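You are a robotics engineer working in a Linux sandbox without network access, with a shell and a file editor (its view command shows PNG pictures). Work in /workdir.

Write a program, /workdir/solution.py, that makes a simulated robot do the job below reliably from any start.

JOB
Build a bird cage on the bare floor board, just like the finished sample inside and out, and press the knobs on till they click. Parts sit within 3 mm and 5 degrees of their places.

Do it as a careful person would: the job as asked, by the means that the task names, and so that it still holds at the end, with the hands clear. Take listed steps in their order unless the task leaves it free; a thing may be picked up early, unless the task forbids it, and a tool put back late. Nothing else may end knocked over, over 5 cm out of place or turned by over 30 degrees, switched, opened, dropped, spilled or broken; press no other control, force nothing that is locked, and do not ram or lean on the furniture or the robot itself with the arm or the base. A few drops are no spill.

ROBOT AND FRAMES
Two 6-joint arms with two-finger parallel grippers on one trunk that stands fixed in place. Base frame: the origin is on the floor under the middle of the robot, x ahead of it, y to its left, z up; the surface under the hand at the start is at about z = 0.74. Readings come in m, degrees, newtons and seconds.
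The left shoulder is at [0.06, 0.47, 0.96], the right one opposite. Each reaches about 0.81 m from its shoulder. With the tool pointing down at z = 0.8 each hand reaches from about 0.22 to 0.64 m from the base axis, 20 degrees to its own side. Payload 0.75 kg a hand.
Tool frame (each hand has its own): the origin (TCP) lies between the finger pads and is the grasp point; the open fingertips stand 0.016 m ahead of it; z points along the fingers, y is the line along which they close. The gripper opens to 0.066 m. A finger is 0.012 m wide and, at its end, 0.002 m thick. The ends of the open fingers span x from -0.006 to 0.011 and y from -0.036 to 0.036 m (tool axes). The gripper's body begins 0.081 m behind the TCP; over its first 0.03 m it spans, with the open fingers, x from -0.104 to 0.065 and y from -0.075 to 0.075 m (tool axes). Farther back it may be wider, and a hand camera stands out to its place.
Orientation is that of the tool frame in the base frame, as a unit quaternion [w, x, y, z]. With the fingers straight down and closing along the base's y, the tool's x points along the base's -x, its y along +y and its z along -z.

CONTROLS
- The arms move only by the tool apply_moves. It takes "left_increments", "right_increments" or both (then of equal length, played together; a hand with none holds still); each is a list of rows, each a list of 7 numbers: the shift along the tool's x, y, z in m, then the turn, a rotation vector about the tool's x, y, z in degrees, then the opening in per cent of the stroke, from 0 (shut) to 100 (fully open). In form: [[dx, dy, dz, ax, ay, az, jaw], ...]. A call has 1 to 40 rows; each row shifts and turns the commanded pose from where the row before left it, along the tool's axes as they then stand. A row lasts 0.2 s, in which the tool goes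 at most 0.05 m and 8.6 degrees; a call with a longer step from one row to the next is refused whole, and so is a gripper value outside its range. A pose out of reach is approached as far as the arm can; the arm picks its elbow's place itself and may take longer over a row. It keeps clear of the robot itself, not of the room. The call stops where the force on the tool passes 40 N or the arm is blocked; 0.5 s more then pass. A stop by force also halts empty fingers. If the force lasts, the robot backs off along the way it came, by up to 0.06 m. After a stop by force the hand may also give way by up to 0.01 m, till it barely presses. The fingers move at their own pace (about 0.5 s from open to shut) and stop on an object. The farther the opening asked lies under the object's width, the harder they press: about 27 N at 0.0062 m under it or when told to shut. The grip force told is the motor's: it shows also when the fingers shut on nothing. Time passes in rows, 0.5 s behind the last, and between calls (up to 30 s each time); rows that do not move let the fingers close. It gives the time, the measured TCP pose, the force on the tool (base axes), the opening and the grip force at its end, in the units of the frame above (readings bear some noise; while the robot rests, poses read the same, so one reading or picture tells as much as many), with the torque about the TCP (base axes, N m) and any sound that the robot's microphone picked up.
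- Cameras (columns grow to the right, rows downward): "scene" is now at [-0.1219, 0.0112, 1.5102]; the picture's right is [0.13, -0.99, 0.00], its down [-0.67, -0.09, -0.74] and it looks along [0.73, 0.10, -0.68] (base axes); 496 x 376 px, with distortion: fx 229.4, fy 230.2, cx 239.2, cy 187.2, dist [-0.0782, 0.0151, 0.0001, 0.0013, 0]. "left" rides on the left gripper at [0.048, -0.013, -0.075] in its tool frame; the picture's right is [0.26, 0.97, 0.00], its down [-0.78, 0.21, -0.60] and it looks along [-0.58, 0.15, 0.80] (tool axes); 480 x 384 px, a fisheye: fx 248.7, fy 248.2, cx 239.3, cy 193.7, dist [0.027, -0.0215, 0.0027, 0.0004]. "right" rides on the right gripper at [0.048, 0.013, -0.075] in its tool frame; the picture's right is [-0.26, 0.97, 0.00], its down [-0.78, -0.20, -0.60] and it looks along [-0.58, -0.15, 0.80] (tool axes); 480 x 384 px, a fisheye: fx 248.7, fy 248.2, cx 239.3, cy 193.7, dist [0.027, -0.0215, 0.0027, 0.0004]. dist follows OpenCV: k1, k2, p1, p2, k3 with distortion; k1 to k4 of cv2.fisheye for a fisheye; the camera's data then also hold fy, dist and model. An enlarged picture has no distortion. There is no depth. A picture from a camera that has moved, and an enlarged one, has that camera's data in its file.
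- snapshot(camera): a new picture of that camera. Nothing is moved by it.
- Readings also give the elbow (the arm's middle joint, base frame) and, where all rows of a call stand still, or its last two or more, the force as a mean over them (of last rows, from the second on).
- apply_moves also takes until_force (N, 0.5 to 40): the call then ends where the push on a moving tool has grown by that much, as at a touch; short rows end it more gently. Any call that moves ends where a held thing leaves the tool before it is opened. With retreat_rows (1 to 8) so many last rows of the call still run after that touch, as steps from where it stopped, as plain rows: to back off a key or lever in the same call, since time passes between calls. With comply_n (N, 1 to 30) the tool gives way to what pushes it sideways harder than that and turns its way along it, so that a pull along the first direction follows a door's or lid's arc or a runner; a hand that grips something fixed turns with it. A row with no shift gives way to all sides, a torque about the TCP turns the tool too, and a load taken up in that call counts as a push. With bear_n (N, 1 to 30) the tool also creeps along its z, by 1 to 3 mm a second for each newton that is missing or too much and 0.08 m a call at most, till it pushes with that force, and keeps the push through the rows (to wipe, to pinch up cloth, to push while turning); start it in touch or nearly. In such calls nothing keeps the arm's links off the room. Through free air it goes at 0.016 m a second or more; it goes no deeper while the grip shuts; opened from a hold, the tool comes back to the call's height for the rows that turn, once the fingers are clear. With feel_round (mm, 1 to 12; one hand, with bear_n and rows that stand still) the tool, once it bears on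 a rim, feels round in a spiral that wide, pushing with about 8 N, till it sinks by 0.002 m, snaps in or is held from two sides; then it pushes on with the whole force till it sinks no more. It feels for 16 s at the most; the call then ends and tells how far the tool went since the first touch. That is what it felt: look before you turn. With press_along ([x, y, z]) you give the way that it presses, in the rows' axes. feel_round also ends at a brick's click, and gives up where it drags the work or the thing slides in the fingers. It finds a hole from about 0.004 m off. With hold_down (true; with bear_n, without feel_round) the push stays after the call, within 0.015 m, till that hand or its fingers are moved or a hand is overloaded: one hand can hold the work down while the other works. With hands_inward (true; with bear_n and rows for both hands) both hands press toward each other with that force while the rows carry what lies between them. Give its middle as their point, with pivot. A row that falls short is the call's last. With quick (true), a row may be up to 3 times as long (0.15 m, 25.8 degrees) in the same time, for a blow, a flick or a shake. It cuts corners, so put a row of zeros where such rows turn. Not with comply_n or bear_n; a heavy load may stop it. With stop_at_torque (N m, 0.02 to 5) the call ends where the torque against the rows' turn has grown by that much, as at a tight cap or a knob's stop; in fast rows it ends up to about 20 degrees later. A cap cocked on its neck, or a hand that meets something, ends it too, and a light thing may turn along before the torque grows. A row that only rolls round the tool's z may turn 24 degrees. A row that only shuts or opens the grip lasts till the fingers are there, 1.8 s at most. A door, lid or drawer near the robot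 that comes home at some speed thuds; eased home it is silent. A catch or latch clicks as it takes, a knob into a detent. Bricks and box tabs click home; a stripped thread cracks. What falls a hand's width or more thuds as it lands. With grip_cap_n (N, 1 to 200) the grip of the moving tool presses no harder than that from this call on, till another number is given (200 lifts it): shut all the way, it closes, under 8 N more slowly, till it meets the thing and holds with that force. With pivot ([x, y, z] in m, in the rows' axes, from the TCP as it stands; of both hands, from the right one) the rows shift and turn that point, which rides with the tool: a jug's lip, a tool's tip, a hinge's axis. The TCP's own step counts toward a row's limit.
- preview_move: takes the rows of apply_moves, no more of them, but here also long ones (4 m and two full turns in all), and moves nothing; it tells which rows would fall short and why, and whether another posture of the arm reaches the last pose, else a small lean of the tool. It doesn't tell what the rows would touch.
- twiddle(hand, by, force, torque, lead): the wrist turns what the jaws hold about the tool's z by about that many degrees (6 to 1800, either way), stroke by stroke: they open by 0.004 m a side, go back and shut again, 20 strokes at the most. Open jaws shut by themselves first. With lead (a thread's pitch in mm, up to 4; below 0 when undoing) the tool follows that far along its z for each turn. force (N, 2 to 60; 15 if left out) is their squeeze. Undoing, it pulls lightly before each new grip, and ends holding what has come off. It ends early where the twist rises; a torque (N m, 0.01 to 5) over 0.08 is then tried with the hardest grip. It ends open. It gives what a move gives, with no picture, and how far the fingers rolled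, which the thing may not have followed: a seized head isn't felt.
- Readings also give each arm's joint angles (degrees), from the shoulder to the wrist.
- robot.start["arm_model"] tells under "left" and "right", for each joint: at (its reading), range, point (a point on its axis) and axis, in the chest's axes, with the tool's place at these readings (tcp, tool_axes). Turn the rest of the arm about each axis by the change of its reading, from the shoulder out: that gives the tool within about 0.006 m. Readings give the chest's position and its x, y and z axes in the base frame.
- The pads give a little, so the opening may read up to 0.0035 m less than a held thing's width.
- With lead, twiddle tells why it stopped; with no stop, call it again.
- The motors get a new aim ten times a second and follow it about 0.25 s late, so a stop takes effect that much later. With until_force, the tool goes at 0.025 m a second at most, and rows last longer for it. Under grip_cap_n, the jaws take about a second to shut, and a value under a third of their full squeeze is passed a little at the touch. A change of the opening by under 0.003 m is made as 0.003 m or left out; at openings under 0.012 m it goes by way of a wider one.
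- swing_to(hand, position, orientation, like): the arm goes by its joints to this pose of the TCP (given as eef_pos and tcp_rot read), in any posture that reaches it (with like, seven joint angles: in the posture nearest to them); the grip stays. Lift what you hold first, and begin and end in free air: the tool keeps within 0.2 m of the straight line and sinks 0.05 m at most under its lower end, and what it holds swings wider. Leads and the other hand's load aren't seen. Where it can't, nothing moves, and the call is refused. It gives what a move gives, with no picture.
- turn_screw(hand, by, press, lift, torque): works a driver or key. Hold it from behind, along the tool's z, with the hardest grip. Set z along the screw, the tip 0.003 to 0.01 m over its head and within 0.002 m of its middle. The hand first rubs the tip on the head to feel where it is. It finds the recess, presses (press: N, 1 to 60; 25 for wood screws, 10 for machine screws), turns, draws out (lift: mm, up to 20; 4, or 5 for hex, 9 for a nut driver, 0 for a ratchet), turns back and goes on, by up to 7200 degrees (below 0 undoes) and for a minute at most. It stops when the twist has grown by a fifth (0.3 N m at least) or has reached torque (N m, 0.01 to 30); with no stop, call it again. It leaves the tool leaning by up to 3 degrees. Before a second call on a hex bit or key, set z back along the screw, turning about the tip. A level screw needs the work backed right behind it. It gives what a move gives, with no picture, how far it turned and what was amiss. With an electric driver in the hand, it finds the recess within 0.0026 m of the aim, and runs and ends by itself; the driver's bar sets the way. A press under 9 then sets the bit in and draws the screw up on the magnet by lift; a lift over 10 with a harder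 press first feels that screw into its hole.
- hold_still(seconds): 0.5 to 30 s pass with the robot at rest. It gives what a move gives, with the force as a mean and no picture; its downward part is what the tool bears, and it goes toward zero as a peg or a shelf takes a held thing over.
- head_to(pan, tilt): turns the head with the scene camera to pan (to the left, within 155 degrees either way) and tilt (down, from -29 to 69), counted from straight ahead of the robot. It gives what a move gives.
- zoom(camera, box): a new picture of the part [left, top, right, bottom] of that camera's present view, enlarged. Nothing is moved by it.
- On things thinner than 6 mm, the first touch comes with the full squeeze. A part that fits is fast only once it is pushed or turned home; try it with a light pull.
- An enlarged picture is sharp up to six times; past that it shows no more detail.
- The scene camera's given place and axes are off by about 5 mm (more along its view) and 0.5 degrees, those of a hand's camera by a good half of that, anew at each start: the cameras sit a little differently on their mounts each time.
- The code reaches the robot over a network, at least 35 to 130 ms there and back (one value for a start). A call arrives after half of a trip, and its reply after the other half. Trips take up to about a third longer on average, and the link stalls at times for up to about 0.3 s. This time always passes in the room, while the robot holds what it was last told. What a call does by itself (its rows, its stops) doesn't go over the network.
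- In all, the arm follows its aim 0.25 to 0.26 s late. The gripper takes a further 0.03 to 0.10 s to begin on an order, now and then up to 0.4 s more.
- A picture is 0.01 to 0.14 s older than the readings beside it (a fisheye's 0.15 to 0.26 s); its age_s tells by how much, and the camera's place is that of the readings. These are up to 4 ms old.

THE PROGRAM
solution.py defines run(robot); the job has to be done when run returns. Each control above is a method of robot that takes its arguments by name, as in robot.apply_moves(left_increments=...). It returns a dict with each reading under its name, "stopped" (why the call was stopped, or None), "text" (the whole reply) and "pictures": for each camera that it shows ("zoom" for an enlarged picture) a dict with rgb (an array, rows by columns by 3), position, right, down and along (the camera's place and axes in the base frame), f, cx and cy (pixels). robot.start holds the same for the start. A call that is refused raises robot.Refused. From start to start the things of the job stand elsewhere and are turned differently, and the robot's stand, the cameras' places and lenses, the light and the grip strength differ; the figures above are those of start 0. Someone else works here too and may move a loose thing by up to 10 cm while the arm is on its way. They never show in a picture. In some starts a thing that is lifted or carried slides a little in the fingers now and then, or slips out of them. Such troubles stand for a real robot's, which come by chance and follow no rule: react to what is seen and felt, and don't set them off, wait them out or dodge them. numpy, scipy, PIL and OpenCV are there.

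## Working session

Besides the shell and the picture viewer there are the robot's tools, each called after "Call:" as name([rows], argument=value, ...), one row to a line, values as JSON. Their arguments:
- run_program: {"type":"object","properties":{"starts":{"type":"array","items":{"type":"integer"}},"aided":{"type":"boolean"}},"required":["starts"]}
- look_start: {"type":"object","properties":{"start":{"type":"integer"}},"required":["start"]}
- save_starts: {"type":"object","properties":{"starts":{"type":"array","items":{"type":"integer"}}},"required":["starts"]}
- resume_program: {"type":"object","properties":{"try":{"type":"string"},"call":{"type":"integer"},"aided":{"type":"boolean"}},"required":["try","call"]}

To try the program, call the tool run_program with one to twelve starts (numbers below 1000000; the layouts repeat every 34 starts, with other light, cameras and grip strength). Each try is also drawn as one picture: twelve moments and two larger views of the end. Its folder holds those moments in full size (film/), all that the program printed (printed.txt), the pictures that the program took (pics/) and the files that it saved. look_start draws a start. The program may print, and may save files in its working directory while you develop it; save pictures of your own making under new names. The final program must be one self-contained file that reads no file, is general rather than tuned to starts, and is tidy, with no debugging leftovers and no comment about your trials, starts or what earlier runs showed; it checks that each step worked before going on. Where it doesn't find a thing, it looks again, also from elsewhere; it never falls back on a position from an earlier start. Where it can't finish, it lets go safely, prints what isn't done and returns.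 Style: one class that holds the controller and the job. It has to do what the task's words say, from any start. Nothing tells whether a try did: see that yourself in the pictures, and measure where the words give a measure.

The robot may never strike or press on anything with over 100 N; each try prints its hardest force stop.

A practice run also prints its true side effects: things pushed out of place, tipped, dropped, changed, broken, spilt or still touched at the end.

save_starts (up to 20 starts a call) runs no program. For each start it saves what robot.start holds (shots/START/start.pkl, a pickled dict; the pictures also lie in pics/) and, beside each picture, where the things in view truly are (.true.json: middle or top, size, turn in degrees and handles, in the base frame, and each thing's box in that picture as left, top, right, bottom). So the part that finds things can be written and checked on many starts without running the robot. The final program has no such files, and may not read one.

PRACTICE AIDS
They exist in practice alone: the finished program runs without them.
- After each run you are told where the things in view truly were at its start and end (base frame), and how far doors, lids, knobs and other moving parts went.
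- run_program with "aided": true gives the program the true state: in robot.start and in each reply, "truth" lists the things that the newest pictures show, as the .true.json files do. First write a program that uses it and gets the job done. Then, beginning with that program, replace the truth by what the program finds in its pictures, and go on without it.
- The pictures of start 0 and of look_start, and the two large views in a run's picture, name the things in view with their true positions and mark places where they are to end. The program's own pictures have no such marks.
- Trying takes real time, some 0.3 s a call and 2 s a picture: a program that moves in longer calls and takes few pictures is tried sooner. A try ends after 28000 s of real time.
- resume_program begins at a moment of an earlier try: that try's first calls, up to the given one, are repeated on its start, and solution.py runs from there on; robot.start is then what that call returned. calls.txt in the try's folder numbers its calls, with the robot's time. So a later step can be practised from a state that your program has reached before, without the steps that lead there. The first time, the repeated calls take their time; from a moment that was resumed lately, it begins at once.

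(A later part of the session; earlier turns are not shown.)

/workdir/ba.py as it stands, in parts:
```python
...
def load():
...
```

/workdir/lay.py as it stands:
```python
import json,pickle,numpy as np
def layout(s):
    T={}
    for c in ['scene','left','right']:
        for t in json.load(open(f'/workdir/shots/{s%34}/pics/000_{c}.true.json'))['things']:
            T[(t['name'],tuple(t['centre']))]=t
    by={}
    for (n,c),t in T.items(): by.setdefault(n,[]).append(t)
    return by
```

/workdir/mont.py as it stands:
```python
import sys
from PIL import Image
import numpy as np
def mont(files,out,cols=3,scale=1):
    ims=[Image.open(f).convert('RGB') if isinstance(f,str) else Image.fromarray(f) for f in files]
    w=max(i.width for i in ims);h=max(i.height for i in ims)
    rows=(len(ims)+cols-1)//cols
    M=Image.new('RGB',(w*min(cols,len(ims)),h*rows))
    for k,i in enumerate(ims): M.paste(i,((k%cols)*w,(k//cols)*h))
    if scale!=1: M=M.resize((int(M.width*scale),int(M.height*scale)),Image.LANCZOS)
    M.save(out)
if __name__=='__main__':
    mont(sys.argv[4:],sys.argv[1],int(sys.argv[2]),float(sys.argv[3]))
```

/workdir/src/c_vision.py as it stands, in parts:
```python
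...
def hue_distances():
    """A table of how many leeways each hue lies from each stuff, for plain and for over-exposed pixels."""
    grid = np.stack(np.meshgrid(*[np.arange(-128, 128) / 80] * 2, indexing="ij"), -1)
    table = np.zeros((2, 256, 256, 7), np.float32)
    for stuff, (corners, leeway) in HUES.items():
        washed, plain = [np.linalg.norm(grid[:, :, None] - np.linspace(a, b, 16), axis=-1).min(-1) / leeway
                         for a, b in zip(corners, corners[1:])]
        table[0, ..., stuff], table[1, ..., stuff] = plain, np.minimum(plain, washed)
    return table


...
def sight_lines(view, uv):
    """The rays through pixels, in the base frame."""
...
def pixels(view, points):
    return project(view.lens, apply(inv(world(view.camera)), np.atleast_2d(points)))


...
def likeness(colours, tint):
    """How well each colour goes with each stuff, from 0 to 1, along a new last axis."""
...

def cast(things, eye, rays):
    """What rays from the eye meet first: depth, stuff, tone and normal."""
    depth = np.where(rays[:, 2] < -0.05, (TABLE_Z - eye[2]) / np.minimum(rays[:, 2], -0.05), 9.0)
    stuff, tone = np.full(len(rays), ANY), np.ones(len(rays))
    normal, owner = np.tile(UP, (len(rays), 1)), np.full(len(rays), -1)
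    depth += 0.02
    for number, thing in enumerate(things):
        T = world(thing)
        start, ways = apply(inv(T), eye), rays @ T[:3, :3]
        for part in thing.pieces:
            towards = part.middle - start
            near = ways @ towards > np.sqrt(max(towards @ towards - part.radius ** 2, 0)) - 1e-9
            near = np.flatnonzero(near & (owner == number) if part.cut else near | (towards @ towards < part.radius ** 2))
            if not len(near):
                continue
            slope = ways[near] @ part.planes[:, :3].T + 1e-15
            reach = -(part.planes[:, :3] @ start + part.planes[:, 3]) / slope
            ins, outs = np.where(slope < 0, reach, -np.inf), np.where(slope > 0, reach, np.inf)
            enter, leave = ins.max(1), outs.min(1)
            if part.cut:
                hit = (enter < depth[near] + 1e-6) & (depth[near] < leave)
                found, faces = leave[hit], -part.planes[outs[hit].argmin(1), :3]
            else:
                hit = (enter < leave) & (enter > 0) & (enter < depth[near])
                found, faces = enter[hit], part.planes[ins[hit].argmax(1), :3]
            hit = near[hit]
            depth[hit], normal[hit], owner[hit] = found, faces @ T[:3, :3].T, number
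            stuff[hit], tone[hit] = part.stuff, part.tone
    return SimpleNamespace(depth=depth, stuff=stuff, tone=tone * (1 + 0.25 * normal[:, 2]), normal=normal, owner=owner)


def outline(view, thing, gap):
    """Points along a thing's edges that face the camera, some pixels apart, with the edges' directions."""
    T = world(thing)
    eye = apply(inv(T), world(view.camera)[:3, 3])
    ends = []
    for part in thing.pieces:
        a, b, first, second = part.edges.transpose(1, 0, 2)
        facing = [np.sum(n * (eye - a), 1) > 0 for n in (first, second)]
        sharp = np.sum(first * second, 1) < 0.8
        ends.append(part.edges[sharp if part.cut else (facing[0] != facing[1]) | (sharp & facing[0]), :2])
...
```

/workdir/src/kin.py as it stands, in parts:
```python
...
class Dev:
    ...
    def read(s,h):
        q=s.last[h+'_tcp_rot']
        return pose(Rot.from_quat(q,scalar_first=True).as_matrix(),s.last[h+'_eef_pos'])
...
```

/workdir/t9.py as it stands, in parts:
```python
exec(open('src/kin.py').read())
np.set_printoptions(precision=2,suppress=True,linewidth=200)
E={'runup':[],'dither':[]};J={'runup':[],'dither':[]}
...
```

```bash
cd /workdir; cp -r src src_old; cp dev.py dev_old.py; sed -i 's#/workdir/src/#/workdir/src_old/#' dev_old.py
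cat > src/a_geom.py <<'E'
"""Builds the bird cage with both arms.

Every part, joint and camera is a frame with an uncertain pose. The parts' edges are fitted to the pictures, which
finds the parts and calibrates arms and cameras in one filter. Grips and paths are planned against those frames.
"""
import itertools
from types import SimpleNamespace

import cv2
import numpy as np
from scipy import ndimage
from scipy.sparse.csgraph import dijkstra
from scipy.spatial import ConvexHull
from scipy.spatial.transform import Rotation

MM = 1e-3
DEG = np.pi / 180
UP = np.array([0.0, 0.0, 1.0])


# ---------------------------------------------------------------- geometry

def rot(vector):
    return cv2.Rodrigues(np.asarray(vector, float))[0]


def rotvec(matrix):
    return Rotation.from_matrix(matrix[..., :3, :3]).as_rotvec()


def pose(place=(0, 0, 0), turn=None):
    T = np.eye(4)
    T[:3, 3] = place
    if turn is not None:
        T[:3, :3] = turn[:3, :3]
    return T


def shift(x=0.0, y=0.0, z=0.0):
    return pose((x, y, z))


def about(axis, degrees):
    """The turn about axis 0, 1 or 2 as a pose; for an array of angles, an array of poses."""
    angle = np.asarray(degrees) * DEG
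    T = np.tile(np.eye(4), angle.shape + (1, 1))
    i, j = (axis + 1) % 3, (axis + 2) % 3
    T[..., i, i] = T[..., j, j] = np.cos(angle)
    T[..., j, i] = np.sin(angle)
    T[..., i, j] = -np.sin(angle)
    return T


def flat(x, y, z, yaw):
    return shift(x, y, z) @ about(2, yaw)


def inv(T):
    return np.linalg.inv(T)


def apply(T, points):
    return np.asarray(points, float) @ T[:3, :3].T + T[:3, 3]


def nudged(T, twist):
    """T shifted, and turned about its own origin, along the axes it is given in."""
    return pose(T[:3, 3] + twist[:3], rot(twist[3:]) @ T[:3, :3])


def difference(A, B):
    """The twist that takes B to A."""
    return np.r_[A[:3, 3] - B[:3, 3], rotvec(A[:3, :3] @ B[:3, :3].T)]


def between(A, B, part):
    return nudged(A, part * difference(B, A))


def heading(vector):
    return np.arctan2(vector[1], vector[0]) / DEG


def wrap(angle, period=360.0):
    return (angle + period / 2) % period - period / 2


def length(vectors):
    return np.linalg.norm(vectors, axis=-1)


def unit(vectors):
    return vectors / (length(vectors)[..., None] + 1e-12)


def box_gaps(A, a, B, b):
    """How far boxes, given by poses and half sizes, lie apart, pair by pair; negative where they overlap."""
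    R = A[:, :3, :3].transpose(0, 2, 1) @ B[:, :3, :3]
    t = np.einsum("nji,nj->ni", A[:, :3, :3], B[:, :3, 3] - A[:, :3, 3])
    size = np.abs(R)
    first = np.abs(t) - a - np.einsum("nij,nj->ni", size, b)
    second = np.abs(np.einsum("ni,nij->nj", t, R)) - b - np.einsum("ni,nij->nj", a, size)
    one, two = [1, 2, 0], [2, 0, 1]
    crossed = (np.abs(t[:, two, None] * R[:, one] - t[:, one, None] * R[:, two])
               - a[:, one, None] * size[:, two] - a[:, two, None] * size[:, one]
               - b[:, None, one] * size[:, :, two] - b[:, None, two] * size[:, :, one])
    crossed = np.where(size < 0.9999, crossed / np.sqrt(np.maximum(1 - R * R, 1e-6)), -1.0)
    return np.max([first.max(1), second.max(1), crossed.max((1, 2))], axis=0)


E
cat > src/b_shapes.py <<'E'
# ---------------------------------------------------------------- shapes of the kit and the robot (mm)

ANY, GREEN, BROWN, PALE, RED, TEAL, DARK, ROUGH = range(8)
TABLE_Z = 0.74
SOCKETS = [(108, 68), (-108, 68), (-108, -68), (108, -68)]
PERCH_SOCKET, RECESS = (-45, 0), (52, 0)
TENON, POST_HEIGHT, PEG_TOP, WALL_HEIGHT, ROOF_THICKNESS = 13, 150, 174, 149, 8
KNOB_RADIUS, KNOB_LENGTH, CUP_HEIGHT, RECESS_DEPTH = 10.5, 27, 32, 12


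def piece(points, stuff, tone=1.0, cut=False):
    """A convex piece of a thing; with cut, a hollow in it."""
    points = np.asarray(points, float) * MM
    hull = ConvexHull(points)
    normals = hull.equations[:, :3]
    edges = [np.r_[points[np.delete(hull.simplices[i], k)].ravel(), normals[i], normals[j]]
             for i, others in enumerate(hull.neighbors) for k, j in enumerate(others)
             if j > i and normals[i] @ normals[j] < 0.9999]
    low, high = points.min(0), points.max(0)
    return SimpleNamespace(points=points, planes=np.unique(hull.equations.round(7), axis=0),
                           edges=np.reshape(edges, (-1, 4, 3)), area=hull.area, stuff=stuff, tone=tone, cut=cut,
                           middle=(low + high) / 2, half=(high - low) / 2)


def block(xs, ys, zs, stuff=ROUGH, **more):
    xs, ys = [(-s, s) if np.isscalar(s) else s for s in (xs, ys)]
    return piece(list(itertools.product(xs, ys, zs)), stuff, **more)


def turned(profile, stuff, at=(0, 0), sides=24, axes=np.eye(4), **more):
    """A round piece from its (radius, height) profile."""
    angles = (np.arange(sides) + 0.5) * 2 * np.pi / sides
    return piece(apply(axes, [(at[0] + r * np.cos(a), at[1] + r * np.sin(a), z) for r, z in profile for a in angles]),
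                 stuff, **more)


def shape(pieces, hull=None):
    """The pieces that show in pictures, and the boxes that must not be run into."""
    hull = [part for part in hull or pieces if not part.cut]
    return SimpleNamespace(pieces=pieces, middles=np.array([pose(part.middle) for part in hull]),
                           halves=np.array([part.half for part in hull]))


def wall_shape(half, door=False):
    inner = half - 12
    pieces = [block(xs, 3, (0, WALL_HEIGHT), PALE) for xs in ((-half, -inner), (inner, half))]
    pieces += [block(inner, 3, zs, PALE) for zs in ((0, 13), (71, 78), (136, WALL_HEIGHT))]
    hull = [block(half, 3, (0, WALL_HEIGHT))]
    if door:
        pieces += [block(xs, 5, (13, 71), RED) for xs in ((-32, -23), (23, 32))]
        pieces += [block(23, 5, zs, RED) for zs in ((13, 22), (62, 71))]
        hull += [block(32, 5, (13, 71))]
    return shape(pieces, hull)


def finger_shape(side):
    """A finger whose inner face lies in y = 0."""
    tip = piece([(x, side * y, z) for x, y, z in
                 [(-1.8, 0, 16.1), (7.8, 0, 16.1), (-1.8, 2.5, 16.1), (7.8, 3.2, 16.1), (-12.6, 0, -36),
                  (-20.7, 5.25, -36), (18.4, 0, -36), (18.4, 24.9, -36), (-12, 22, -36)]], DARK)
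    root = block((-23, 32), (0, side * 25), (-81, -35))
    slices = [block((-1.8 - 0.33 * (16 - back), 7.8 + 0.22 * (16 - back)), (0, side * (2.5 + 0.38 * (16 - back))),
                    (back, front)) for front, back in ((16, 12), (12, 5), (5, -5), (-5, -19), (-19, -35))]
    return shape([tip, root], slices + [root])


def all_shapes():
    board = [block(125, 85, (-20, 0), BROWN), block(35, (-103, -85), (-18.5, -1.5), RED)]
    board += [block((x - 6.2, x + 6.2), (y - 6.2, y + 6.2), (-14, 0.01), BROWN, tone=0.3, cut=True)
              for x, y in SOCKETS + [PERCH_SOCKET]]
    board += [turned([(20.3, 0.01), (20.3, -RECESS_DEPTH)], BROWN, RECESS, tone=0.5, cut=True)]
    strips = ((-10, -3.6), (3.6, 10))
    post = [block(5.6, 5.6, (-TENON, POST_HEIGHT), BROWN, tone=0.7),
            turned([(4, POST_HEIGHT), (4, PEG_TOP - 2), (2.6, PEG_TOP)], PALE)]
    post_hull = post + [block(10, 10, (0, POST_HEIGHT))]
    post += [block(xs, ys, (0, POST_HEIGHT), BROWN) for xs in strips for ys in strips]
    perch = [block(5.6, 5.6, (-TENON, 62), PALE), block(9.7, 9.7, (0, 4), PALE),
             turned([(5, -50), (5, 50)], PALE, (0, 65), axes=about(0, 90))]
    cup = [turned([(18.5, 0), (19.1, 5), (19.1, CUP_HEIGHT)], TEAL),
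           turned([(16, 3), (16, CUP_HEIGHT + 0.01)], TEAL, tone=0.6, cut=True)]
    knob = [turned([(KNOB_RADIUS, 0), (KNOB_RADIUS, 18.4), (8.9, 22.8), (4.7, 26.4), (1, KNOB_LENGTH)], RED),
            turned([(6.2, -0.01), (4.1, 2.2)], RED, tone=0.8, cut=True),
            turned([(4.1, 2.19), (4.1, 16)], RED, tone=0.3, cut=True)]
    top = (-ROOF_THICKNESS, 0)
    roof = [block(125, ys, top, PALE) for ys in ((-83, -53), (53, 83))]
    roof += [block(xs, 53, top, PALE) for xs in ((-125, -99), (-13, 13), (99, 125))]
    roof += [turned([(10.5, 0), (5.5, 23)], BROWN), turned([(5.5, 23), (11.8, 27), (11.8, 30.5), (8, 33)], BROWN)]
    roof += [turned([(4.7, 0.01), (4.7, -ROOF_THICKNESS)], ANY, at, tone=0.4, cut=True) for at in SOCKETS]
    rails = ((-53, -37), (37, 53))
    rack_base = [block(53, 125, (-8, 0), PALE, tone=0.8)]
    wall_rack = rack_base + [block(xs, ys, (0, 22), PALE, tone=0.8) for xs in rails for ys in (
        (-125, -108.7), (-101.3, -38.7), (-31.3, 31.3), (38.7, 101.3), (108.7, 125))]
    hand = [block((-22, 24), 75, (-112, -81)), block((24, 66), 28, (-106, -77)),
            block((-104, -22), 26, (-132, -81)), block((-42, 24), 28, (-175, -112))]
    return {"board": shape(board), "post": shape(post, post_hull), "perch": shape(perch), "cup": shape(cup),
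            "knob": shape(knob), "roof": shape(roof, [block(125, 83, top), block(12, 12, (0, 33))]),
            "short wall": wall_shape(62), "long wall": wall_shape(102), "door wall": wall_shape(102, True),
            "post rack": shape([block(126, 30, (-20, 0), PALE, tone=0.9)]),
            "wall rack": shape(wall_rack, rack_base + [block(xs, 125, (0, 22)) for xs in rails]),
            "platform": shape([block((-300, 200), 650, (0, 835))]),
            "upper arm": shape([block((-30, 30), 52, (-25, 325)), block((30, 90), 45, (275, 325))]),
            "forearm": shape([block(28, 52, (-25, 200))]), "wrist": shape([block(28, 42, (0, 115))]),
            "knuckle": shape([block(30, 36, (-20, 30))]), "hand": shape(hand),
            "finger 1": finger_shape(1), "finger -1": finger_shape(-1)}


SHAPES = all_shapes()


# ---------------------------------------------------------------- frames and the doubt about them

def frame(name, local=np.eye(4), parent=None, kind=None):
    """A pose that may ride on another one and may have a shape."""
    return SimpleNamespace(name=name, local=local.copy(), parent=parent, kind=kind, shape=SHAPES.get(kind), slot=None)


def world(thing):
    return thing.local if thing.parent is None else world(thing.parent) @ thing.local


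def put(thing, T):
    thing.local = T.copy() if thing.parent is None else inv(world(thing.parent)) @ T


def attach(thing, parent):
    T = world(thing)
    thing.parent = parent
    put(thing, T)


def rides_on(thing, other):
    return thing is not None and (thing is other or rides_on(thing.parent, other))


def loosen(belief, thing, place, turn, axes=np.eye(4), afresh=False):
    """Add to the doubt about a frame's pose on its parent, in mm and degrees along the axes; or begin it afresh."""
    if thing.slot is None:
        thing.slot = slice(len(belief.cov), len(belief.cov) + 6)
        belief.frames.append(thing)
        belief.cov = np.pad(belief.cov, (0, 6))
    if afresh:
        belief.cov[thing.slot] = belief.cov[:, thing.slot] = 0
    own = np.kron(np.eye(2), world(thing)[:3, :3].T @ axes[:3, :3])
    root = own * np.r_[np.ones(3) * place * MM, np.ones(3) * turn * DEG]
    belief.cov[thing.slot, thing.slot] += root @ root.T


def leverage(belief, thing, point=np.zeros(3)):
    """How the belief's entries shift and turn a point that rides on the thing."""
    out = np.zeros((6, len(belief.cov)))
    while thing is not None:
        if thing.slot is not None:
            T = world(thing)
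            out[:, thing.slot] = np.kron(np.eye(2), T[:3, :3])
            out[:3, thing.slot][:, 3:] = np.cross(T[:3, :3].T, point - T[:3, 3]).T
        thing = thing.parent
    return out


def doubt(belief, thing, other, point):
    """The deviations of the thing against the other frame at a point, along the base's axes."""
    lever = leverage(belief, thing, point) - leverage(belief, other, point)
    return np.sqrt(np.maximum(np.einsum("ij,jk,ik->i", lever, belief.cov, lever, optimize=True), 0))


def remember(belief):
    return [(thing, thing.local.copy()) for thing in belief.frames], belief.cov.copy()


def recall(belief, memory):
    for thing, local in memory[0]:
        thing.local = local.copy()
    belief.cov = np.pad(memory[1], (0, len(belief.cov) - len(memory[1])))


E
python3 - <<'E'
s=open('/workdir/src/c_vision.py').read()
s=s.replace("np.zeros((2, 256, 256, 7)","np.zeros((2, 256, 256, 8)")
a=s.index('def cast(')
s=s[:a]+'''def cast(things, eye, rays):
    """What rays from the eye meet first: depth, stuff, tone, normal and the thing's number."""
    depth = np.where(rays[:, 2] < -0.05, (TABLE_Z - eye[2]) / np.minimum(rays[:, 2], -0.05), 9.0) + 0.02
    stuff, tone = np.full(len(rays), ANY), np.ones(len(rays))
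    normal, owner = np.tile(UP, (len(rays), 1)), np.full(len(rays), -1)
    for number, thing in enumerate(things):
        T = world(thing)
        start, ways = (eye - T[:3, 3]) @ T[:3, :3], rays @ T[:3, :3]
        for part in thing.shape.pieces:
            towards = part.middle - start
            outside = towards @ towards - part.half @ part.half
            near = ways @ towards > (np.sqrt(outside) if outside > 0 else -9)
            near = np.flatnonzero(near & (owner == number) if part.cut else near)
            if not len(near):
                continue
            slope = ways[near] @ part.planes[:, :3].T + 1e-15
            reach = -(part.planes[:, :3] @ start + part.planes[:, 3]) / slope
            ins, outs = np.where(slope < 0, reach, -np.inf), np.where(slope > 0, reach, np.inf)
            enter, leave = ins.max(1), outs.min(1)
            if part.cut:
                hit = (enter < depth[near] + 1e-6) & (depth[near] < leave)
                found, faces = leave[hit], -part.planes[outs[hit].argmin(1), :3]
            else:
                hit = (enter < leave) & (enter > 0) & (enter < depth[near])
                found, faces = enter[hit], part.planes[ins[hit].argmax(1), :3]
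            hit = near[hit]
            depth[hit], normal[hit], owner[hit] = found, faces @ T[:3, :3].T, number
            stuff[hit], tone[hit] = part.stuff, part.tone
    return SimpleNamespace(depth=depth, stuff=stuff, tone=tone * (1 + 0.25 * normal[:, 2]), normal=normal, owner=owner)


def outline(view, thing, gap):
    """Points along a thing's edges that face the camera, some pixels apart, with the edges' directions."""
    T = world(thing)
    eye = apply(inv(T), world(view.camera)[:3, 3])
    ends = []
    for part in thing.shape.pieces:
        a, b, first, second = part.edges.transpose(1, 0, 2)
        facing = [np.sum(n * (eye - a), 1) > 0 for n in (first, second)]
        sharp = (np.sum(first * second, 1) < 0.8) & (part.stuff != DARK)
        shows = sharp if part.cut else (facing[0] != facing[1]) | (sharp & facing[0])
        ends.append(part.edges[shows & (part.stuff != ROUGH), :2])
    a, b = np.concatenate(ends).transpose(1, 0, 2)
    ray = (a + b) / 2 - eye
    span = np.minimum(length(np.cross(b - a, ray)) / np.sum(ray * ray, 1) * view.lens["f"], 1500)
    total = np.cumsum(span)
    along = np.arange(gap / 2, span.sum(), gap)
    edge = np.searchsorted(total, along)
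    part = (total[edge] - along) / span[edge]
    return apply(T, a[edge] + (b - a)[edge] * part[:, None]), unit(b - a)[edge] @ T[:3, :3].T


def in_picture(view, points, margin=4):
    eye = world(view.camera)
    uv = pixels(view, points)
    inside = np.all((uv > margin) & (uv < np.array(view.rgb.shape[1::-1]) - 1 - margin), 1)
    return inside & (unit(points - eye[:3, 3]) @ eye[:3, 2] > 0.5)


def edge_marks(view, things, targets, most=600):
    """The targets' edge points that ought to show in the picture, with the stuff on either side of each."""
    eye = world(view.camera)[:3, 3]
    found = []
    for number, thing in enumerate(targets):
        points, ways = outline(view, thing, 3.0)
        keep = np.flatnonzero(in_picture(view, points)) if len(points) else np.zeros(0, int)
        keep = keep[::1 + len(keep) // most]
        found.append((points[keep], ways[keep], np.full(len(keep), number)))
    points, ways, target = map(np.concatenate, zip(*found))
    if not len(points):
        return None
    depth, across, uv = length(points - eye), unit(np.cross(points - eye, ways)), pixels(view, points)
    tangent = unit(pixels(view, points + 1e-5 * ways) - uv)
    normal = tangent[:, ::-1] * (1, -1)
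    gain = np.sum((pixels(view, points + 1e-5 * across) - uv) * normal, 1) / 1e-5
    step = across / np.where(np.abs(gain) < 1, 1, gain)[:, None]
    hits = cast(things, eye, unit(np.concatenate([points + k * step for k in (-1.5, 1.5, -0.05, 0.05)]) - eye))
    left, right, inner, outer = [SimpleNamespace(**{key: value[k * len(points):(k + 1) * len(points)]
                                                    for key, value in vars(hits).items()}) for k in range(4)]
    seen = (np.abs(inner.depth - depth) < 0.0015) | (np.abs(outer.depth - depth) < 0.0015)
    seen &= np.minimum(inner.depth, outer.depth) > depth - 0.0015
    same, contrast = left.stuff == right.stuff, np.log(right.tone / left.tone)
    seen &= ~same | (np.sum(left.normal * right.normal, 1) < 0.8) | (np.abs(contrast) > 0.2) \\
        | (np.abs(left.depth - right.depth) > 0.02)
    seen &= np.minimum(left.stuff, right.stuff) < DARK
    for side in (left, right):
        seen &= (side.stuff != ROUGH) | (side.depth > depth + 0.01)
    if not seen.any():
        return None
    return SimpleNamespace(view=view, points=points[seen], push=(across * gain[:, None])[seen], uv=uv[seen],
                           tangent=tangent[seen], normal=normal[seen], target=target[seen], contrast=contrast[seen],
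                           sides=np.stack([left.stuff, right.stuff])[:, seen] % ROUGH)


def find_edges(marks, reach):
    """Score each pixel within reach across each mark as the edge that the mark stands for."""
    view, rows = marks.view, np.arange(len(marks.uv))
    offsets = np.arange(-reach - 3, reach + 4)
    line = marks.uv[:, None] + offsets[:, None] * marks.normal[:, None]
    profile = sum(cv2.remap(view.rgb, (line + k * marks.tangent[:, None]).astype(np.float32), None, cv2.INTER_LINEAR,
                            borderMode=cv2.BORDER_REPLICATE) for k in (-1.3, 0, 1.3)) / 3
    change = (profile[:, 2:] - profile[:, :-2]) / (profile[:, 2:] + profile[:, :-2] + 50).mean(2, keepdims=True)
    light = change.mean(2)
    strength = np.sqrt(light ** 2 + 3 * change.var(2))
    before, peak, after = strength[:, 1:-3], strength[:, 2:-2], strength[:, 3:-1]
    score = np.clip((peak - 0.012) / (peak + 0.03), 0, 1) * (peak >= before) * (peak > after)
    like, same = likeness(profile, view.camera.tint), (marks.sides[0] == marks.sides[1])[:, None]
    for own, rival, window in ((*marks.sides, slice(1, -5)), (*marks.sides[::-1], slice(5, -1))):
        unlike = 1 - np.where(rival == DARK, 0.5, 0.8)[:, None] * like[rows, :, rival] * ~same
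        score *= np.where((own == ANY)[:, None], unlike, like[rows, :, own])[:, window]
    wrong_way = (light[:, 2:-2] * marks.contrast[:, None] < 0) & (np.abs(marks.contrast[:, None]) > 0.25)
    marks.score = score * np.where(same, np.where(wrong_way, 0.15, 0.6), 1.0)
    marks.place = offsets[3:-3] + 0.5 * (after - before) / np.maximum(2 * peak - after - before, 1e-6) * (score > 0)


def sensitivity(belief, marks, targets):
    """Pixels that each mark moves across its edge for each of the belief's entries."""
    rates = np.hstack([marks.push, np.cross(marks.points, marks.push)])
    out, camera = np.zeros((len(rates), len(belief.cov))), leverage(belief, marks.view.camera)
    for number, thing in enumerate(targets):
        out[marks.target == number] = rates[marks.target == number] @ (leverage(belief, thing) - camera)
    return out


def best_guess(J, score, chance):
    """The step, within the deviations, that lays most marks on edges: a narrowing random search."""
    reach = score.shape[1] // 2
    pick = chance.permutation(len(J))[:350]
    J, score = J[pick], score[pick]
    size, axes = np.linalg.svd(J / np.sqrt(len(J)), full_matrices=False)[1:]
    axes, size = axes[size > 0.5][:9].T, size[size > 0.5][:9]
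    if not len(size):
        return np.zeros(J.shape[1])
    moves, rows = (J @ axes).astype(np.float32), np.arange(len(J)) * (2 * reach + 3)
    tries, blur = 1.3 * chance.standard_normal((2500, len(size))), max(size.max() / 4, 1.0)
    tries[0] = 0
    while True:
        width = int(2 * blur)
        kernel = -0.5 * (np.arange(-width, width + 1)[None] / blur) ** 2
        field = np.exp(ndimage.grey_dilation(np.log(score + 1e-4), structure=kernel, mode="constant", cval=-9))
        field = np.pad(field, ((0, 0), (1, 1))).ravel()
        at = np.clip(np.rint(tries.astype(np.float32) @ moves.T).astype(int) + reach + 1, 0, 2 * reach + 2)
        best = tries[np.argsort(0.002 * np.sum(tries ** 2, 1) - field[rows + at].mean(1))[:25]]
        if blur <= 0.8:
            return axes @ best[0]
        jitter = chance.standard_normal((1000, len(size))) * np.minimum(blur / size, 0.7)
        tries = np.vstack([best, np.tile(best, (40, 1)) + jitter * chance.uniform(0.2, 1, (1000, 1))])
        blur = max(blur * 0.65, 0.8)


def shares(marks, targets):
    """Weights that keep one target in one picture from counting for more than some dozens of marks."""
    group = np.concatenate([k * len(targets) + m.target for k, m in enumerate(marks)])
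    return np.minimum(1, 60 / np.bincount(group)[group])


def fit(belief, views, things, targets):
    """Update the belief so that the targets' edges lie on those in the pictures; tell how well each one matches."""
    values, axes = np.linalg.eigh(belief.cov)
    root = (axes * np.sqrt(np.abs(values)))[:, values > 1e-13]
    starts = remember(belief)[0]
    past, information = np.zeros(root.shape[1]), np.eye(root.shape[1])
    for stage, blurs in (("search", (1.5, 1.0)), ("wide", (2.5, 1.8, 1.2, 1.0)), ("close", (1.0, 0.8, 0.7, 0.7))):
        marks = [m for m in (edge_marks(view, things, targets) for view in views) if m]
        if not marks:
            break
        J = np.vstack([sensitivity(belief, m, targets) for m in marks]) @ root
        reach = {"wide": 7, "close": 4}.get(stage) or int(np.clip(3 * np.percentile(length(J), 85), 5, 90))
        for m in marks:
            find_edges(m, reach)
        score, place = np.vstack([m.score for m in marks]), np.vstack([m.place for m in marks])
        step = best_guess(J, score, np.random.default_rng(0)) if stage == "search" else np.zeros(len(past))
        share, rows = shares(marks, targets), np.arange(len(J))
        for blur in blurs:
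            nearness = score * np.exp(-0.5 * ((place - (J @ step)[:, None]) / blur) ** 2)
            chosen = nearness.argmax(1)
            weight = nearness[rows, chosen] * share / blur ** 2
            information = J.T @ (J * weight[:, None]) + np.eye(len(past))
            step = np.linalg.solve(information, J.T @ (weight * place[rows, chosen]) - past)
        past = past + step
        for (thing, start), twist in zip(starts, (root @ past).reshape(-1, 6)):
            thing.local = start @ pose(twist[:3], rot(twist[3:]))
    belief.cov = root @ np.linalg.solve(information, root.T)
    result = SimpleNamespace(match={}, count={}, strain=float(length(past)))
    for number, thing in enumerate(targets):
        hits = [((m.score > 0.1) & (np.abs(m.place) < 1.3)).any(1)[m.target == number] for m in marks]
        hits = np.concatenate(hits + [np.zeros(0)])
        result.count[thing.name], result.match[thing.name] = len(hits), hits.sum() / (len(hits) + 3)
    return result


def unexplained(view, things):
    """The picture's likeness to each stuff, but for what the known things and the robot cover."""
    rows, columns = np.indices(view.rgb[::3, ::3].shape[:2]) * 3 + 1
    rays = sight_lines(view, np.c_[columns.ravel(), rows.ravel()])
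    stuff = cast(things, world(view.camera)[:3, 3], rays).stuff.reshape(rows.shape)
    like = likeness(cv2.blur(view.rgb, (2, 2)), view.camera.tint)
    for kind in (BROWN, PALE, RED, TEAL):
        known = np.kron(ndimage.binary_dilation(stuff == kind), np.ones((3, 3), bool))
        like[..., kind] *= 1 - 0.8 * known[:like.shape[0], :like.shape[1]]
    return like


def likely_poses(view, like, group, rest, region, chance, count=4):
    """Poses on the table, the likeliest first, in which a group of things falls on pixels of its own colours.

    The group rides on its first thing, which rests in the given way; region holds the limits of x and y.
    """
    parts = [(part, rest @ inv(world(group[0])) @ world(thing)) for thing in group for part in thing.shape.pieces
             if not part.cut and part.stuff != ROUGH]
    areas = np.array([part.area for part, _ in parts])
    drawn = [parts[k] for k in chance.choice(len(parts), 160, p=areas / areas.sum())]
    points = np.array([apply(T, chance.dirichlet(np.full(len(part.points), 0.25)) @ part.points) for part, T in drawn])
    stuff = np.array([part.stuff for part, _ in drawn])
    main = np.bincount(stuff).argmax()
    rows, columns = np.nonzero(like[..., main] > 0.5)
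    if not len(rows):
        return []
    eye, size = world(view.camera), np.ptp(points, axis=0).max()
    pick, anchor = chance.integers(len(rows), size=20000), points[chance.choice(np.flatnonzero(stuff == main), 20000)]
    rays = sight_lines(view, np.c_[columns[pick], rows[pick]])
    spots = eye[:3, 3] + rays * (anchor[:, 2:] - eye[2, 3]) / np.minimum(rays[:, 2:], -0.01)
    turn = chance.uniform(-np.pi, np.pi, len(pick))
    place = spots[:, :2] @ (1, 1j) - np.exp(1j * turn) * (anchor[:, :2] @ (1, 1j))
    tries = np.c_[place.real, place.imag, turn]
    tries = tries[np.all((tries[:, :2] > region[0]) & (tries[:, :2] < region[1]), 1)][:4000]
    for blur in (0.05, 0.025, 0.012, 0.006):
        if not len(tries):
            return []
        level = tries[:, :1] + 1j * tries[:, 1:2] + np.exp(1j * tries[:, 2:]) * (points[:, :2] @ (1, 1j))
        uv = pixels(view, np.c_[level.real.ravel(), level.imag.ravel(), np.tile(points[:, 2], len(tries))])
        spread = max(blur * size * view.lens["f"] / np.median(length(spots - eye[:3, 3])), 0.5)
        field = np.pad(cv2.GaussianBlur(like, (0, 0), spread), ((1, 1), (1, 1), (0, 0)))
        u, v = np.clip(np.rint(uv + 1), 0, np.array(field.shape[1::-1]) - 1).astype(int).T
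        worth = field[v, u, np.tile(stuff, len(tries))].reshape(len(tries), -1).mean(1)
        best = []
        while len(best) < 3 * count and worth.max() > 0.15:
            best.append(tries[worth.argmax()])
            apart = tries - best[-1]
            worth[(length(apart[:, :2]) < 0.15 * size + 0.01) & (np.cos(apart[:, 2]) > (0.85 if size > 0.05 else -2))] = 0
        best = np.reshape(best, (-1, 3))
        jitter = chance.standard_normal((100 * len(best), 3)) * (size, size, 2) * 1.2 * blur
        tries = np.vstack([best, np.tile(best, (100, 1)) + jitter])
    return [flat(x, y, 0, turn / DEG) @ rest for x, y, turn in best[:count]]


'''
open('/workdir/src/c_vision.py','w').write(s)
E
cat > src/d_arm.py <<'E'
# ---------------------------------------------------------------- the arms' kinematics

JOINT_AXES = (2, 1, 1, 2, 1, 2)
LINKS = (shift(), shift(), shift(0.06, 0, 0.3), shift(0, 0, 0.2), shift(0, 0, 0.1), shift())
LINK_KINDS = (None, "upper arm", "forearm", "wrist", "knuckle", None)
TOOL = shift(0, 0, 0.2)
JOINT_LIMITS = np.array([(-175, -104, 2, -175, -105, -175), (175, 70, 178, 175, 126, 175)])
# Each link's mass (kg) and where it lies.
MASSES = ((0, (0, 0, 0)), (0.8, (0.02, 0, 0.2)), (0.32, (0, 0, 0.1)), (0.41, (0, 0, 0.05)), (0.12, (0, 0, 0.045)),
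          (0.85, (-0.015, 0, 0.1)))
# Degrees that each joint gives per N m, and that it trails by friction without load and per N m.
SOFTNESS = np.array([(0.15, 0.15, 0.11, 0.4, 0.4, 0.4), (0.12, 0.2, 0.15, 0.2, 0.13, 0.22), (0, 0.08, 0.07, 0, 0.3, 0)])


def chain(shoulder, joints):
    """The poses of the six links and the tool, along the third axis from the end."""
    joints, T, out = np.asarray(joints, float), shoulder, []
    for k, (link, axis) in enumerate(zip(LINKS, JOINT_AXES)):
        T = T @ link @ about(axis, joints[..., k])
        out.append(T)
    return np.stack(out + [T @ TOOL], -3)


def joint_rates(links, point):
    """How a turn of each joint by one radian moves the point (rows 0 to 2) and turns it (rows 3 to 5)."""
    axes = np.array([links[k, :3, axis] for k, axis in enumerate(JOINT_AXES)])
    return np.hstack([np.cross(axes, point - links[:6, :3, 3]), axes]).T


def gravity_torques(links):
    torques = np.zeros(6)
    for k, (mass, place) in enumerate(MASSES):
        torques[:k + 1] -= 9.81 * mass * joint_rates(links, apply(links[k], place))[2, :k + 1]
    return torques


def postures(shoulder, tools):
    """Both sets of joint angles, with the elbow up, for each tool pose; NaN where it is out of reach."""
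    T = inv(shoulder) @ tools
    wrist = T[..., :3, 3] - TOOL[2, 3] * T[..., :3, 2]
    upper, lean = np.hypot(0.06, 0.3), np.arctan2(0.06, 0.3)
    cosine = (np.sum(wrist * wrist, -1) - upper ** 2 - 0.09) / (0.6 * upper)
    bend = np.where(np.abs(cosine) < 1, np.arccos(np.clip(cosine, -1, 1)), np.nan)
    waist = np.arctan2(wrist[..., 1], wrist[..., 0]) / DEG
    lift = (np.arctan2(length(wrist[..., :2]), wrist[..., 2]) - lean
            - np.arctan2(0.3 * np.sin(bend), upper + 0.3 * np.cos(bend))) / DEG
    elbow = (bend + lean) / DEG
    M = about(1, -lift - elbow) @ about(2, -waist) @ T
    return np.stack([np.stack([waist, lift, elbow, np.arctan2(s * M[..., 1, 2], s * M[..., 0, 2]) / DEG,
                               s * np.arccos(np.clip(M[..., 2, 2], -1, 1)) / DEG,
                               np.arctan2(s * M[..., 2, 1], -s * M[..., 2, 0]) / DEG], -1) for s in (1, -1)], -2)


def awkwardness(joints):
    """Small for an easy posture, growing toward a stretched arm, a straight wrist and the joints' ends."""
    room = np.minimum(joints - JOINT_LIMITS[0], JOINT_LIMITS[1] - joints).min(-1)
    elbow, wrist = joints[..., 2], np.abs(joints[..., 4])
    cost = (np.maximum(55 - elbow, 0) / 20) ** 2 + (np.maximum(30 - wrist, 0) / 15) ** 2 \
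        + (np.maximum(20 - room, 0) / 12) ** 2 + (joints[..., 3] / 120) ** 2 + (joints[..., 5] / 300) ** 2 \
        + 0.7 * (joints[..., 4] < 0)
    return np.where((room > 4) & (elbow > 23) & (wrist > 7), cost, np.inf)


def boxes_of(things, base=None):
    """The poses and half sizes of the things' boxes, in the base frame or as seen from the given pose."""
    if not things:
        return np.zeros((0, 4, 4)), np.zeros((0, 3))
    poses = np.concatenate([world(thing) @ thing.shape.middles for thing in things])
    return poses if base is None else inv(base) @ poses, np.concatenate([thing.shape.halves for thing in things])


def least_gaps(poses, halves, obstacles, table=True, enough=0.04):
    """For each row of box poses, the least gap to the obstacles' boxes and to the table."""
    gaps = np.full(len(poses), enough)
    if table:
        gaps = np.minimum(gaps, (poses[..., 2, 3] - np.sum(np.abs(poses[..., 2, :3]) * halves, -1)).min(1) - TABLE_Z)
    middles, radii = poses[..., :3, 3], length(halves) + enough
    pairs = [np.zeros((0, 3), int)]
    for k, (T, half) in enumerate(zip(*obstacles)):
        near = np.argwhere(length(np.maximum(np.abs((middles - T[:3, 3]) @ T[:3, :3]) - half, 0)) < radii)
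        pairs.append(np.c_[near, np.full(len(near), k)])
    row, box, other = np.concatenate(pairs).T
    if len(row):
        np.minimum.at(gaps, row, box_gaps(poses[row, box], halves[box], obstacles[0][other], obstacles[1][other]))
    return gaps


E
cat > dev.py <<'E'
import pickle,sys,time,glob,json
for f in ['a_geom','b_shapes','c_vision','d_arm']: exec(open(f'/workdir/src/{f}.py').read())
from lay import layout
from mont import mont
np.set_printoptions(precision=2,suppress=True,linewidth=200)
exec(open('/workdir/dev_old.py').read().split('np.set_printoptions')[1].split('\n',1)[1])
def draw(view,things,targets,scale=2,reach=4):
    im=cv2.resize(view.lens['rgb'],None,fx=scale,fy=scale,interpolation=cv2.INTER_CUBIC)
    m=edge_marks(view,things,targets,most=3000)
    if m:
        find_edges(m,reach);ok=((m.score>.1)&(np.abs(m.place)<1.3)).any(1)
        for p,o in zip(m.uv,ok):
            c=(p+.5)*scale-.5
            cv2.circle(im,(int(c[0]*16),int(c[1]*16)),12,(0,255,255) if o else (255,0,255),-1,cv2.LINE_AA,4)
    return im
def draw_boxes(im,view,things,scale,col=(255,255,0)):
    for T,h in zip(*boxes_of(things)):
        C=np.array(list(itertools.product(*zip(-h,h))))
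        for i in range(8):
            for j in(1,2,4):
                if not i&j:
                    X=apply(T,np.linspace(C[i],C[i|j],8));k=in_picture(view,X,-200)
                    if k.all(): cv2.polylines(im,[(((pixels(view,X)+.5)*scale-.5)*16).astype(np.int32)],False,col,1,cv2.LINE_AA,4)
    return im
E
cat > t12.py <<'E'
exec(open('dev.py').read())
P=pics('010_start0');tour=pickle.load(open('tour.pkl','rb'));M=pickle.load(open('mounts.pkl','rb'));ims=[]
OFF={'left':([0.27,-0.06,-0.23,-1.12,1.46,3.39],[3.95,-1.67,-0.83,0.09,0.17]),'right':([0.16,0.75,0.22,-0.41,-2.58,5.45],[-7.62,0.06,0.93,0.1,-0.69])}
def arm(r,h):
    s=-1 if h=='left' else 1;q=(np.array(r[h+'_joint angles'])[[0,1,3,4,5,6]]+OFF[h][0])*[s,1,1,s,1,s];b=np.array(OFF[h][1])
    L=chain(pose(np.array([.06,-.47*s,.96])+b[:3]*MM,rot(np.r_[b[3:]*DEG,0])),q)
    return [frame(k,L[i],kind=k) for i,k in enumerate(LINK_KINDS) if k]+[frame('h',L[6],kind='hand')]+[frame('f',L[6]@shift(0,.033*k),kind=f'finger {k}') for k in(1,-1)],L[6]
for c,p,r in P[-4:]:
    A,T=arm(r,'right');v=mkview(p,frame('c',tour[0][0][1] if c=='scene' else arm(r,'left')[1]@M[0,'left']))
    im=cv2.resize(np.clip(p['rgb']*(1.6 if c=='scene' else 1.2),0,255).astype(np.uint8),None,fx=3,fy=3,interpolation=cv2.INTER_CUBIC);im=draw_boxes(im,v,A,3)
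    ims.append(im[100:750,350:1000] if c!='scene' else cv2.resize(im[:1000,400:1400],(650,650)))
mont(ims,'v/m.png',2)
E
python3 t12.py
```

```text
(no output)
```

View /workdir/v/m.png

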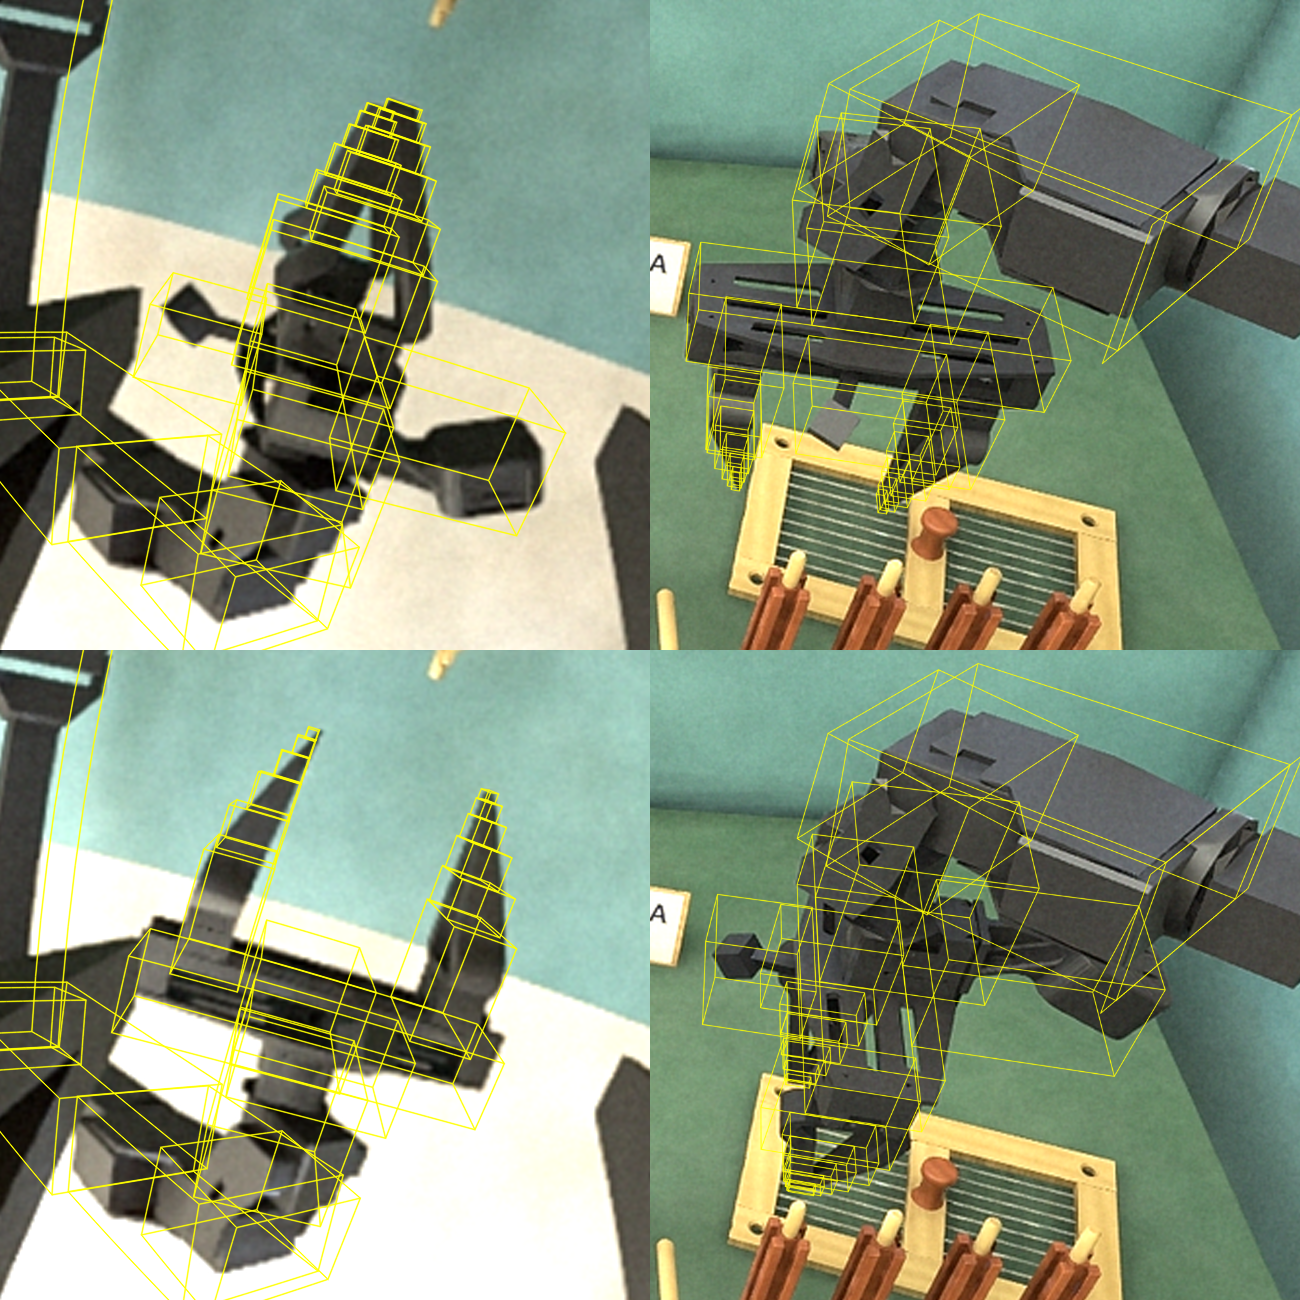

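```bash
cd /workdir; python3 - <<'E'
s=open('src/b_shapes.py').read()
s=s.replace('''[block((-22, 24), 75, (-112, -81)), block((24, 66), 28, (-106, -77)),
            block((-104, -22), 26, (-132, -81)), block((-42, 24), 28, (-175, -112))]''','''[block(26, 75, (-108, -73)), block((26, 66), 26, (-101, -78)),
            block((-106, -26), 28, (-136, -81)), block((-42, 24), 28, (-175, -108))]''').replace('(-81, -35))','(-73, -35))')
s=s.replace('''SHAPES = all_shapes()
''','''SHAPES = all_shapes()
ROOF_TOP = POST_HEIGHT + ROOF_THICKNESS
# The finished cage: each part's place on the board (mm), its turn, and the turn after which it looks the same.
DESIGN = ([("perch", (*PERCH_SOCKET, 0), 0, 180), ("cup", (*RECESS, -RECESS_DEPTH), 0, 30)]
          + [("post", (*at, 0), 0, 90) for at in SOCKETS]
          + [("short wall", (x, 0, 0), 90, 180) for x in (-108, 108)]
          + [("door wall", (0, -68, 0), 0, 180), ("long wall", (0, 68, 0), 0, 180), ("roof", (0, 0, ROOF_TOP), 0, 180)]
          + [("knob", (*at, ROOF_TOP), 0, 15) for at in SOCKETS])
''')
open('src/b_shapes.py','w').write(s)
E
cat > t13.py <<'E'
exec(open('dev.py').read())
def cage():
    b=frame('sboard',kind='board');return [b]+[frame(f's{k}{i}',flat(*np.array(p)*MM,y),b,k) for i,(k,p,y,_) in enumerate(DESIGN)]
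P=pics('010_start0');tour=pickle.load(open('tour.pkl','rb'));ims=[]
for s in(0,5,17):
    x=tour[s][0];cam=frame('c',x[1]);V=[mkview(p,cam) for p in x[2]];T=truth_things(s);G=cage()
    like=unexplained(V[0],list(T.values()));t=time.time()
    best=[]
    for h in(.76,.78,.80):
      C=likely_poses(V[0],like,G,shift(0,0,h),((.7,-.5),(1.1,.6)),np.random.default_rng(0))
      for c in C:
        B=SimpleNamespace(frames=[],cov=np.zeros((0,0)));put(G[0],c);loosen(B,G[0],(10,10,10),(0,0,6));R=fit(B,V[:2],G+list(T.values()),G);m=sum(R.match[k]*R.count[k] for k in R.match)/sum(R.count.values())
        best.append((m,world(G[0])))
    m,c=max(best,key=lambda b:b[0]);put(G[0],c);print(s,m,c[:3,3],heading(c[:3,0]),time.time()-t,world(T['board'])[:3,3])
    u,v=pixels(V[0],c[:3,3]+[0,0,.07])[0].astype(int);ims.append(draw(V[0],G,G,5)[5*v-250:5*v+250,5*u-250:5*u+250])
mont(ims,'v/m.png',3)
E
python3 t13.py; ls runs/00[2-5]*/pics | head -60 | tr '\n' ' '
```

```text
runs/002_start1/pics: 000_left.json 000_left.png 000_right.json 000_right.png 000_scene.json 000_scene.png  runs/004_start0/pics: 000_left.json 000_left.png 000_right.json 000_right.png 000_scene.json 000_scene.png 003_scene.json 003_scene.png 004_zoom.json 004_zoom.png 005_zoom.json 005_zoom.png 006_zoom.json 006_zoom.png 007_zoom.json 007_zoom.png 008_zoom.json 008_zoom.png  runs/005_start0/pics: 000_left.json 000_left.png 000_right.json 000_right.png 000_scene.json 000_scene.png 003_left.json 003_left.png 005_left.json 005_left.png 027_zoom.json 027_zoom.png 028_zoom.json 028_zoom.png 029_zoom.json 029_zoom.png Traceback (most recent call last):
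  File "/workdir/t13.py", line 12, in <module>
    B=SimpleNamespace(frames=[],cov=np.zeros((0,0)));put(G[0],c);loosen(B,G[0],(10,10,10),(0,0,6));R=fit(B,V[:2],G+list(T.values()),G);m=sum(R.match[k]*R.count[k] for k in R.match)/sum(R.count.values())
                                                                 ~~~~~~^^^^^^^^^^^^^^^^^^^^^^^^^^^
  File "<string>", line 152, in loosen
ValueError: operands could not be broadcast together with shapes (0,0) (6,6) (0,0) 
```

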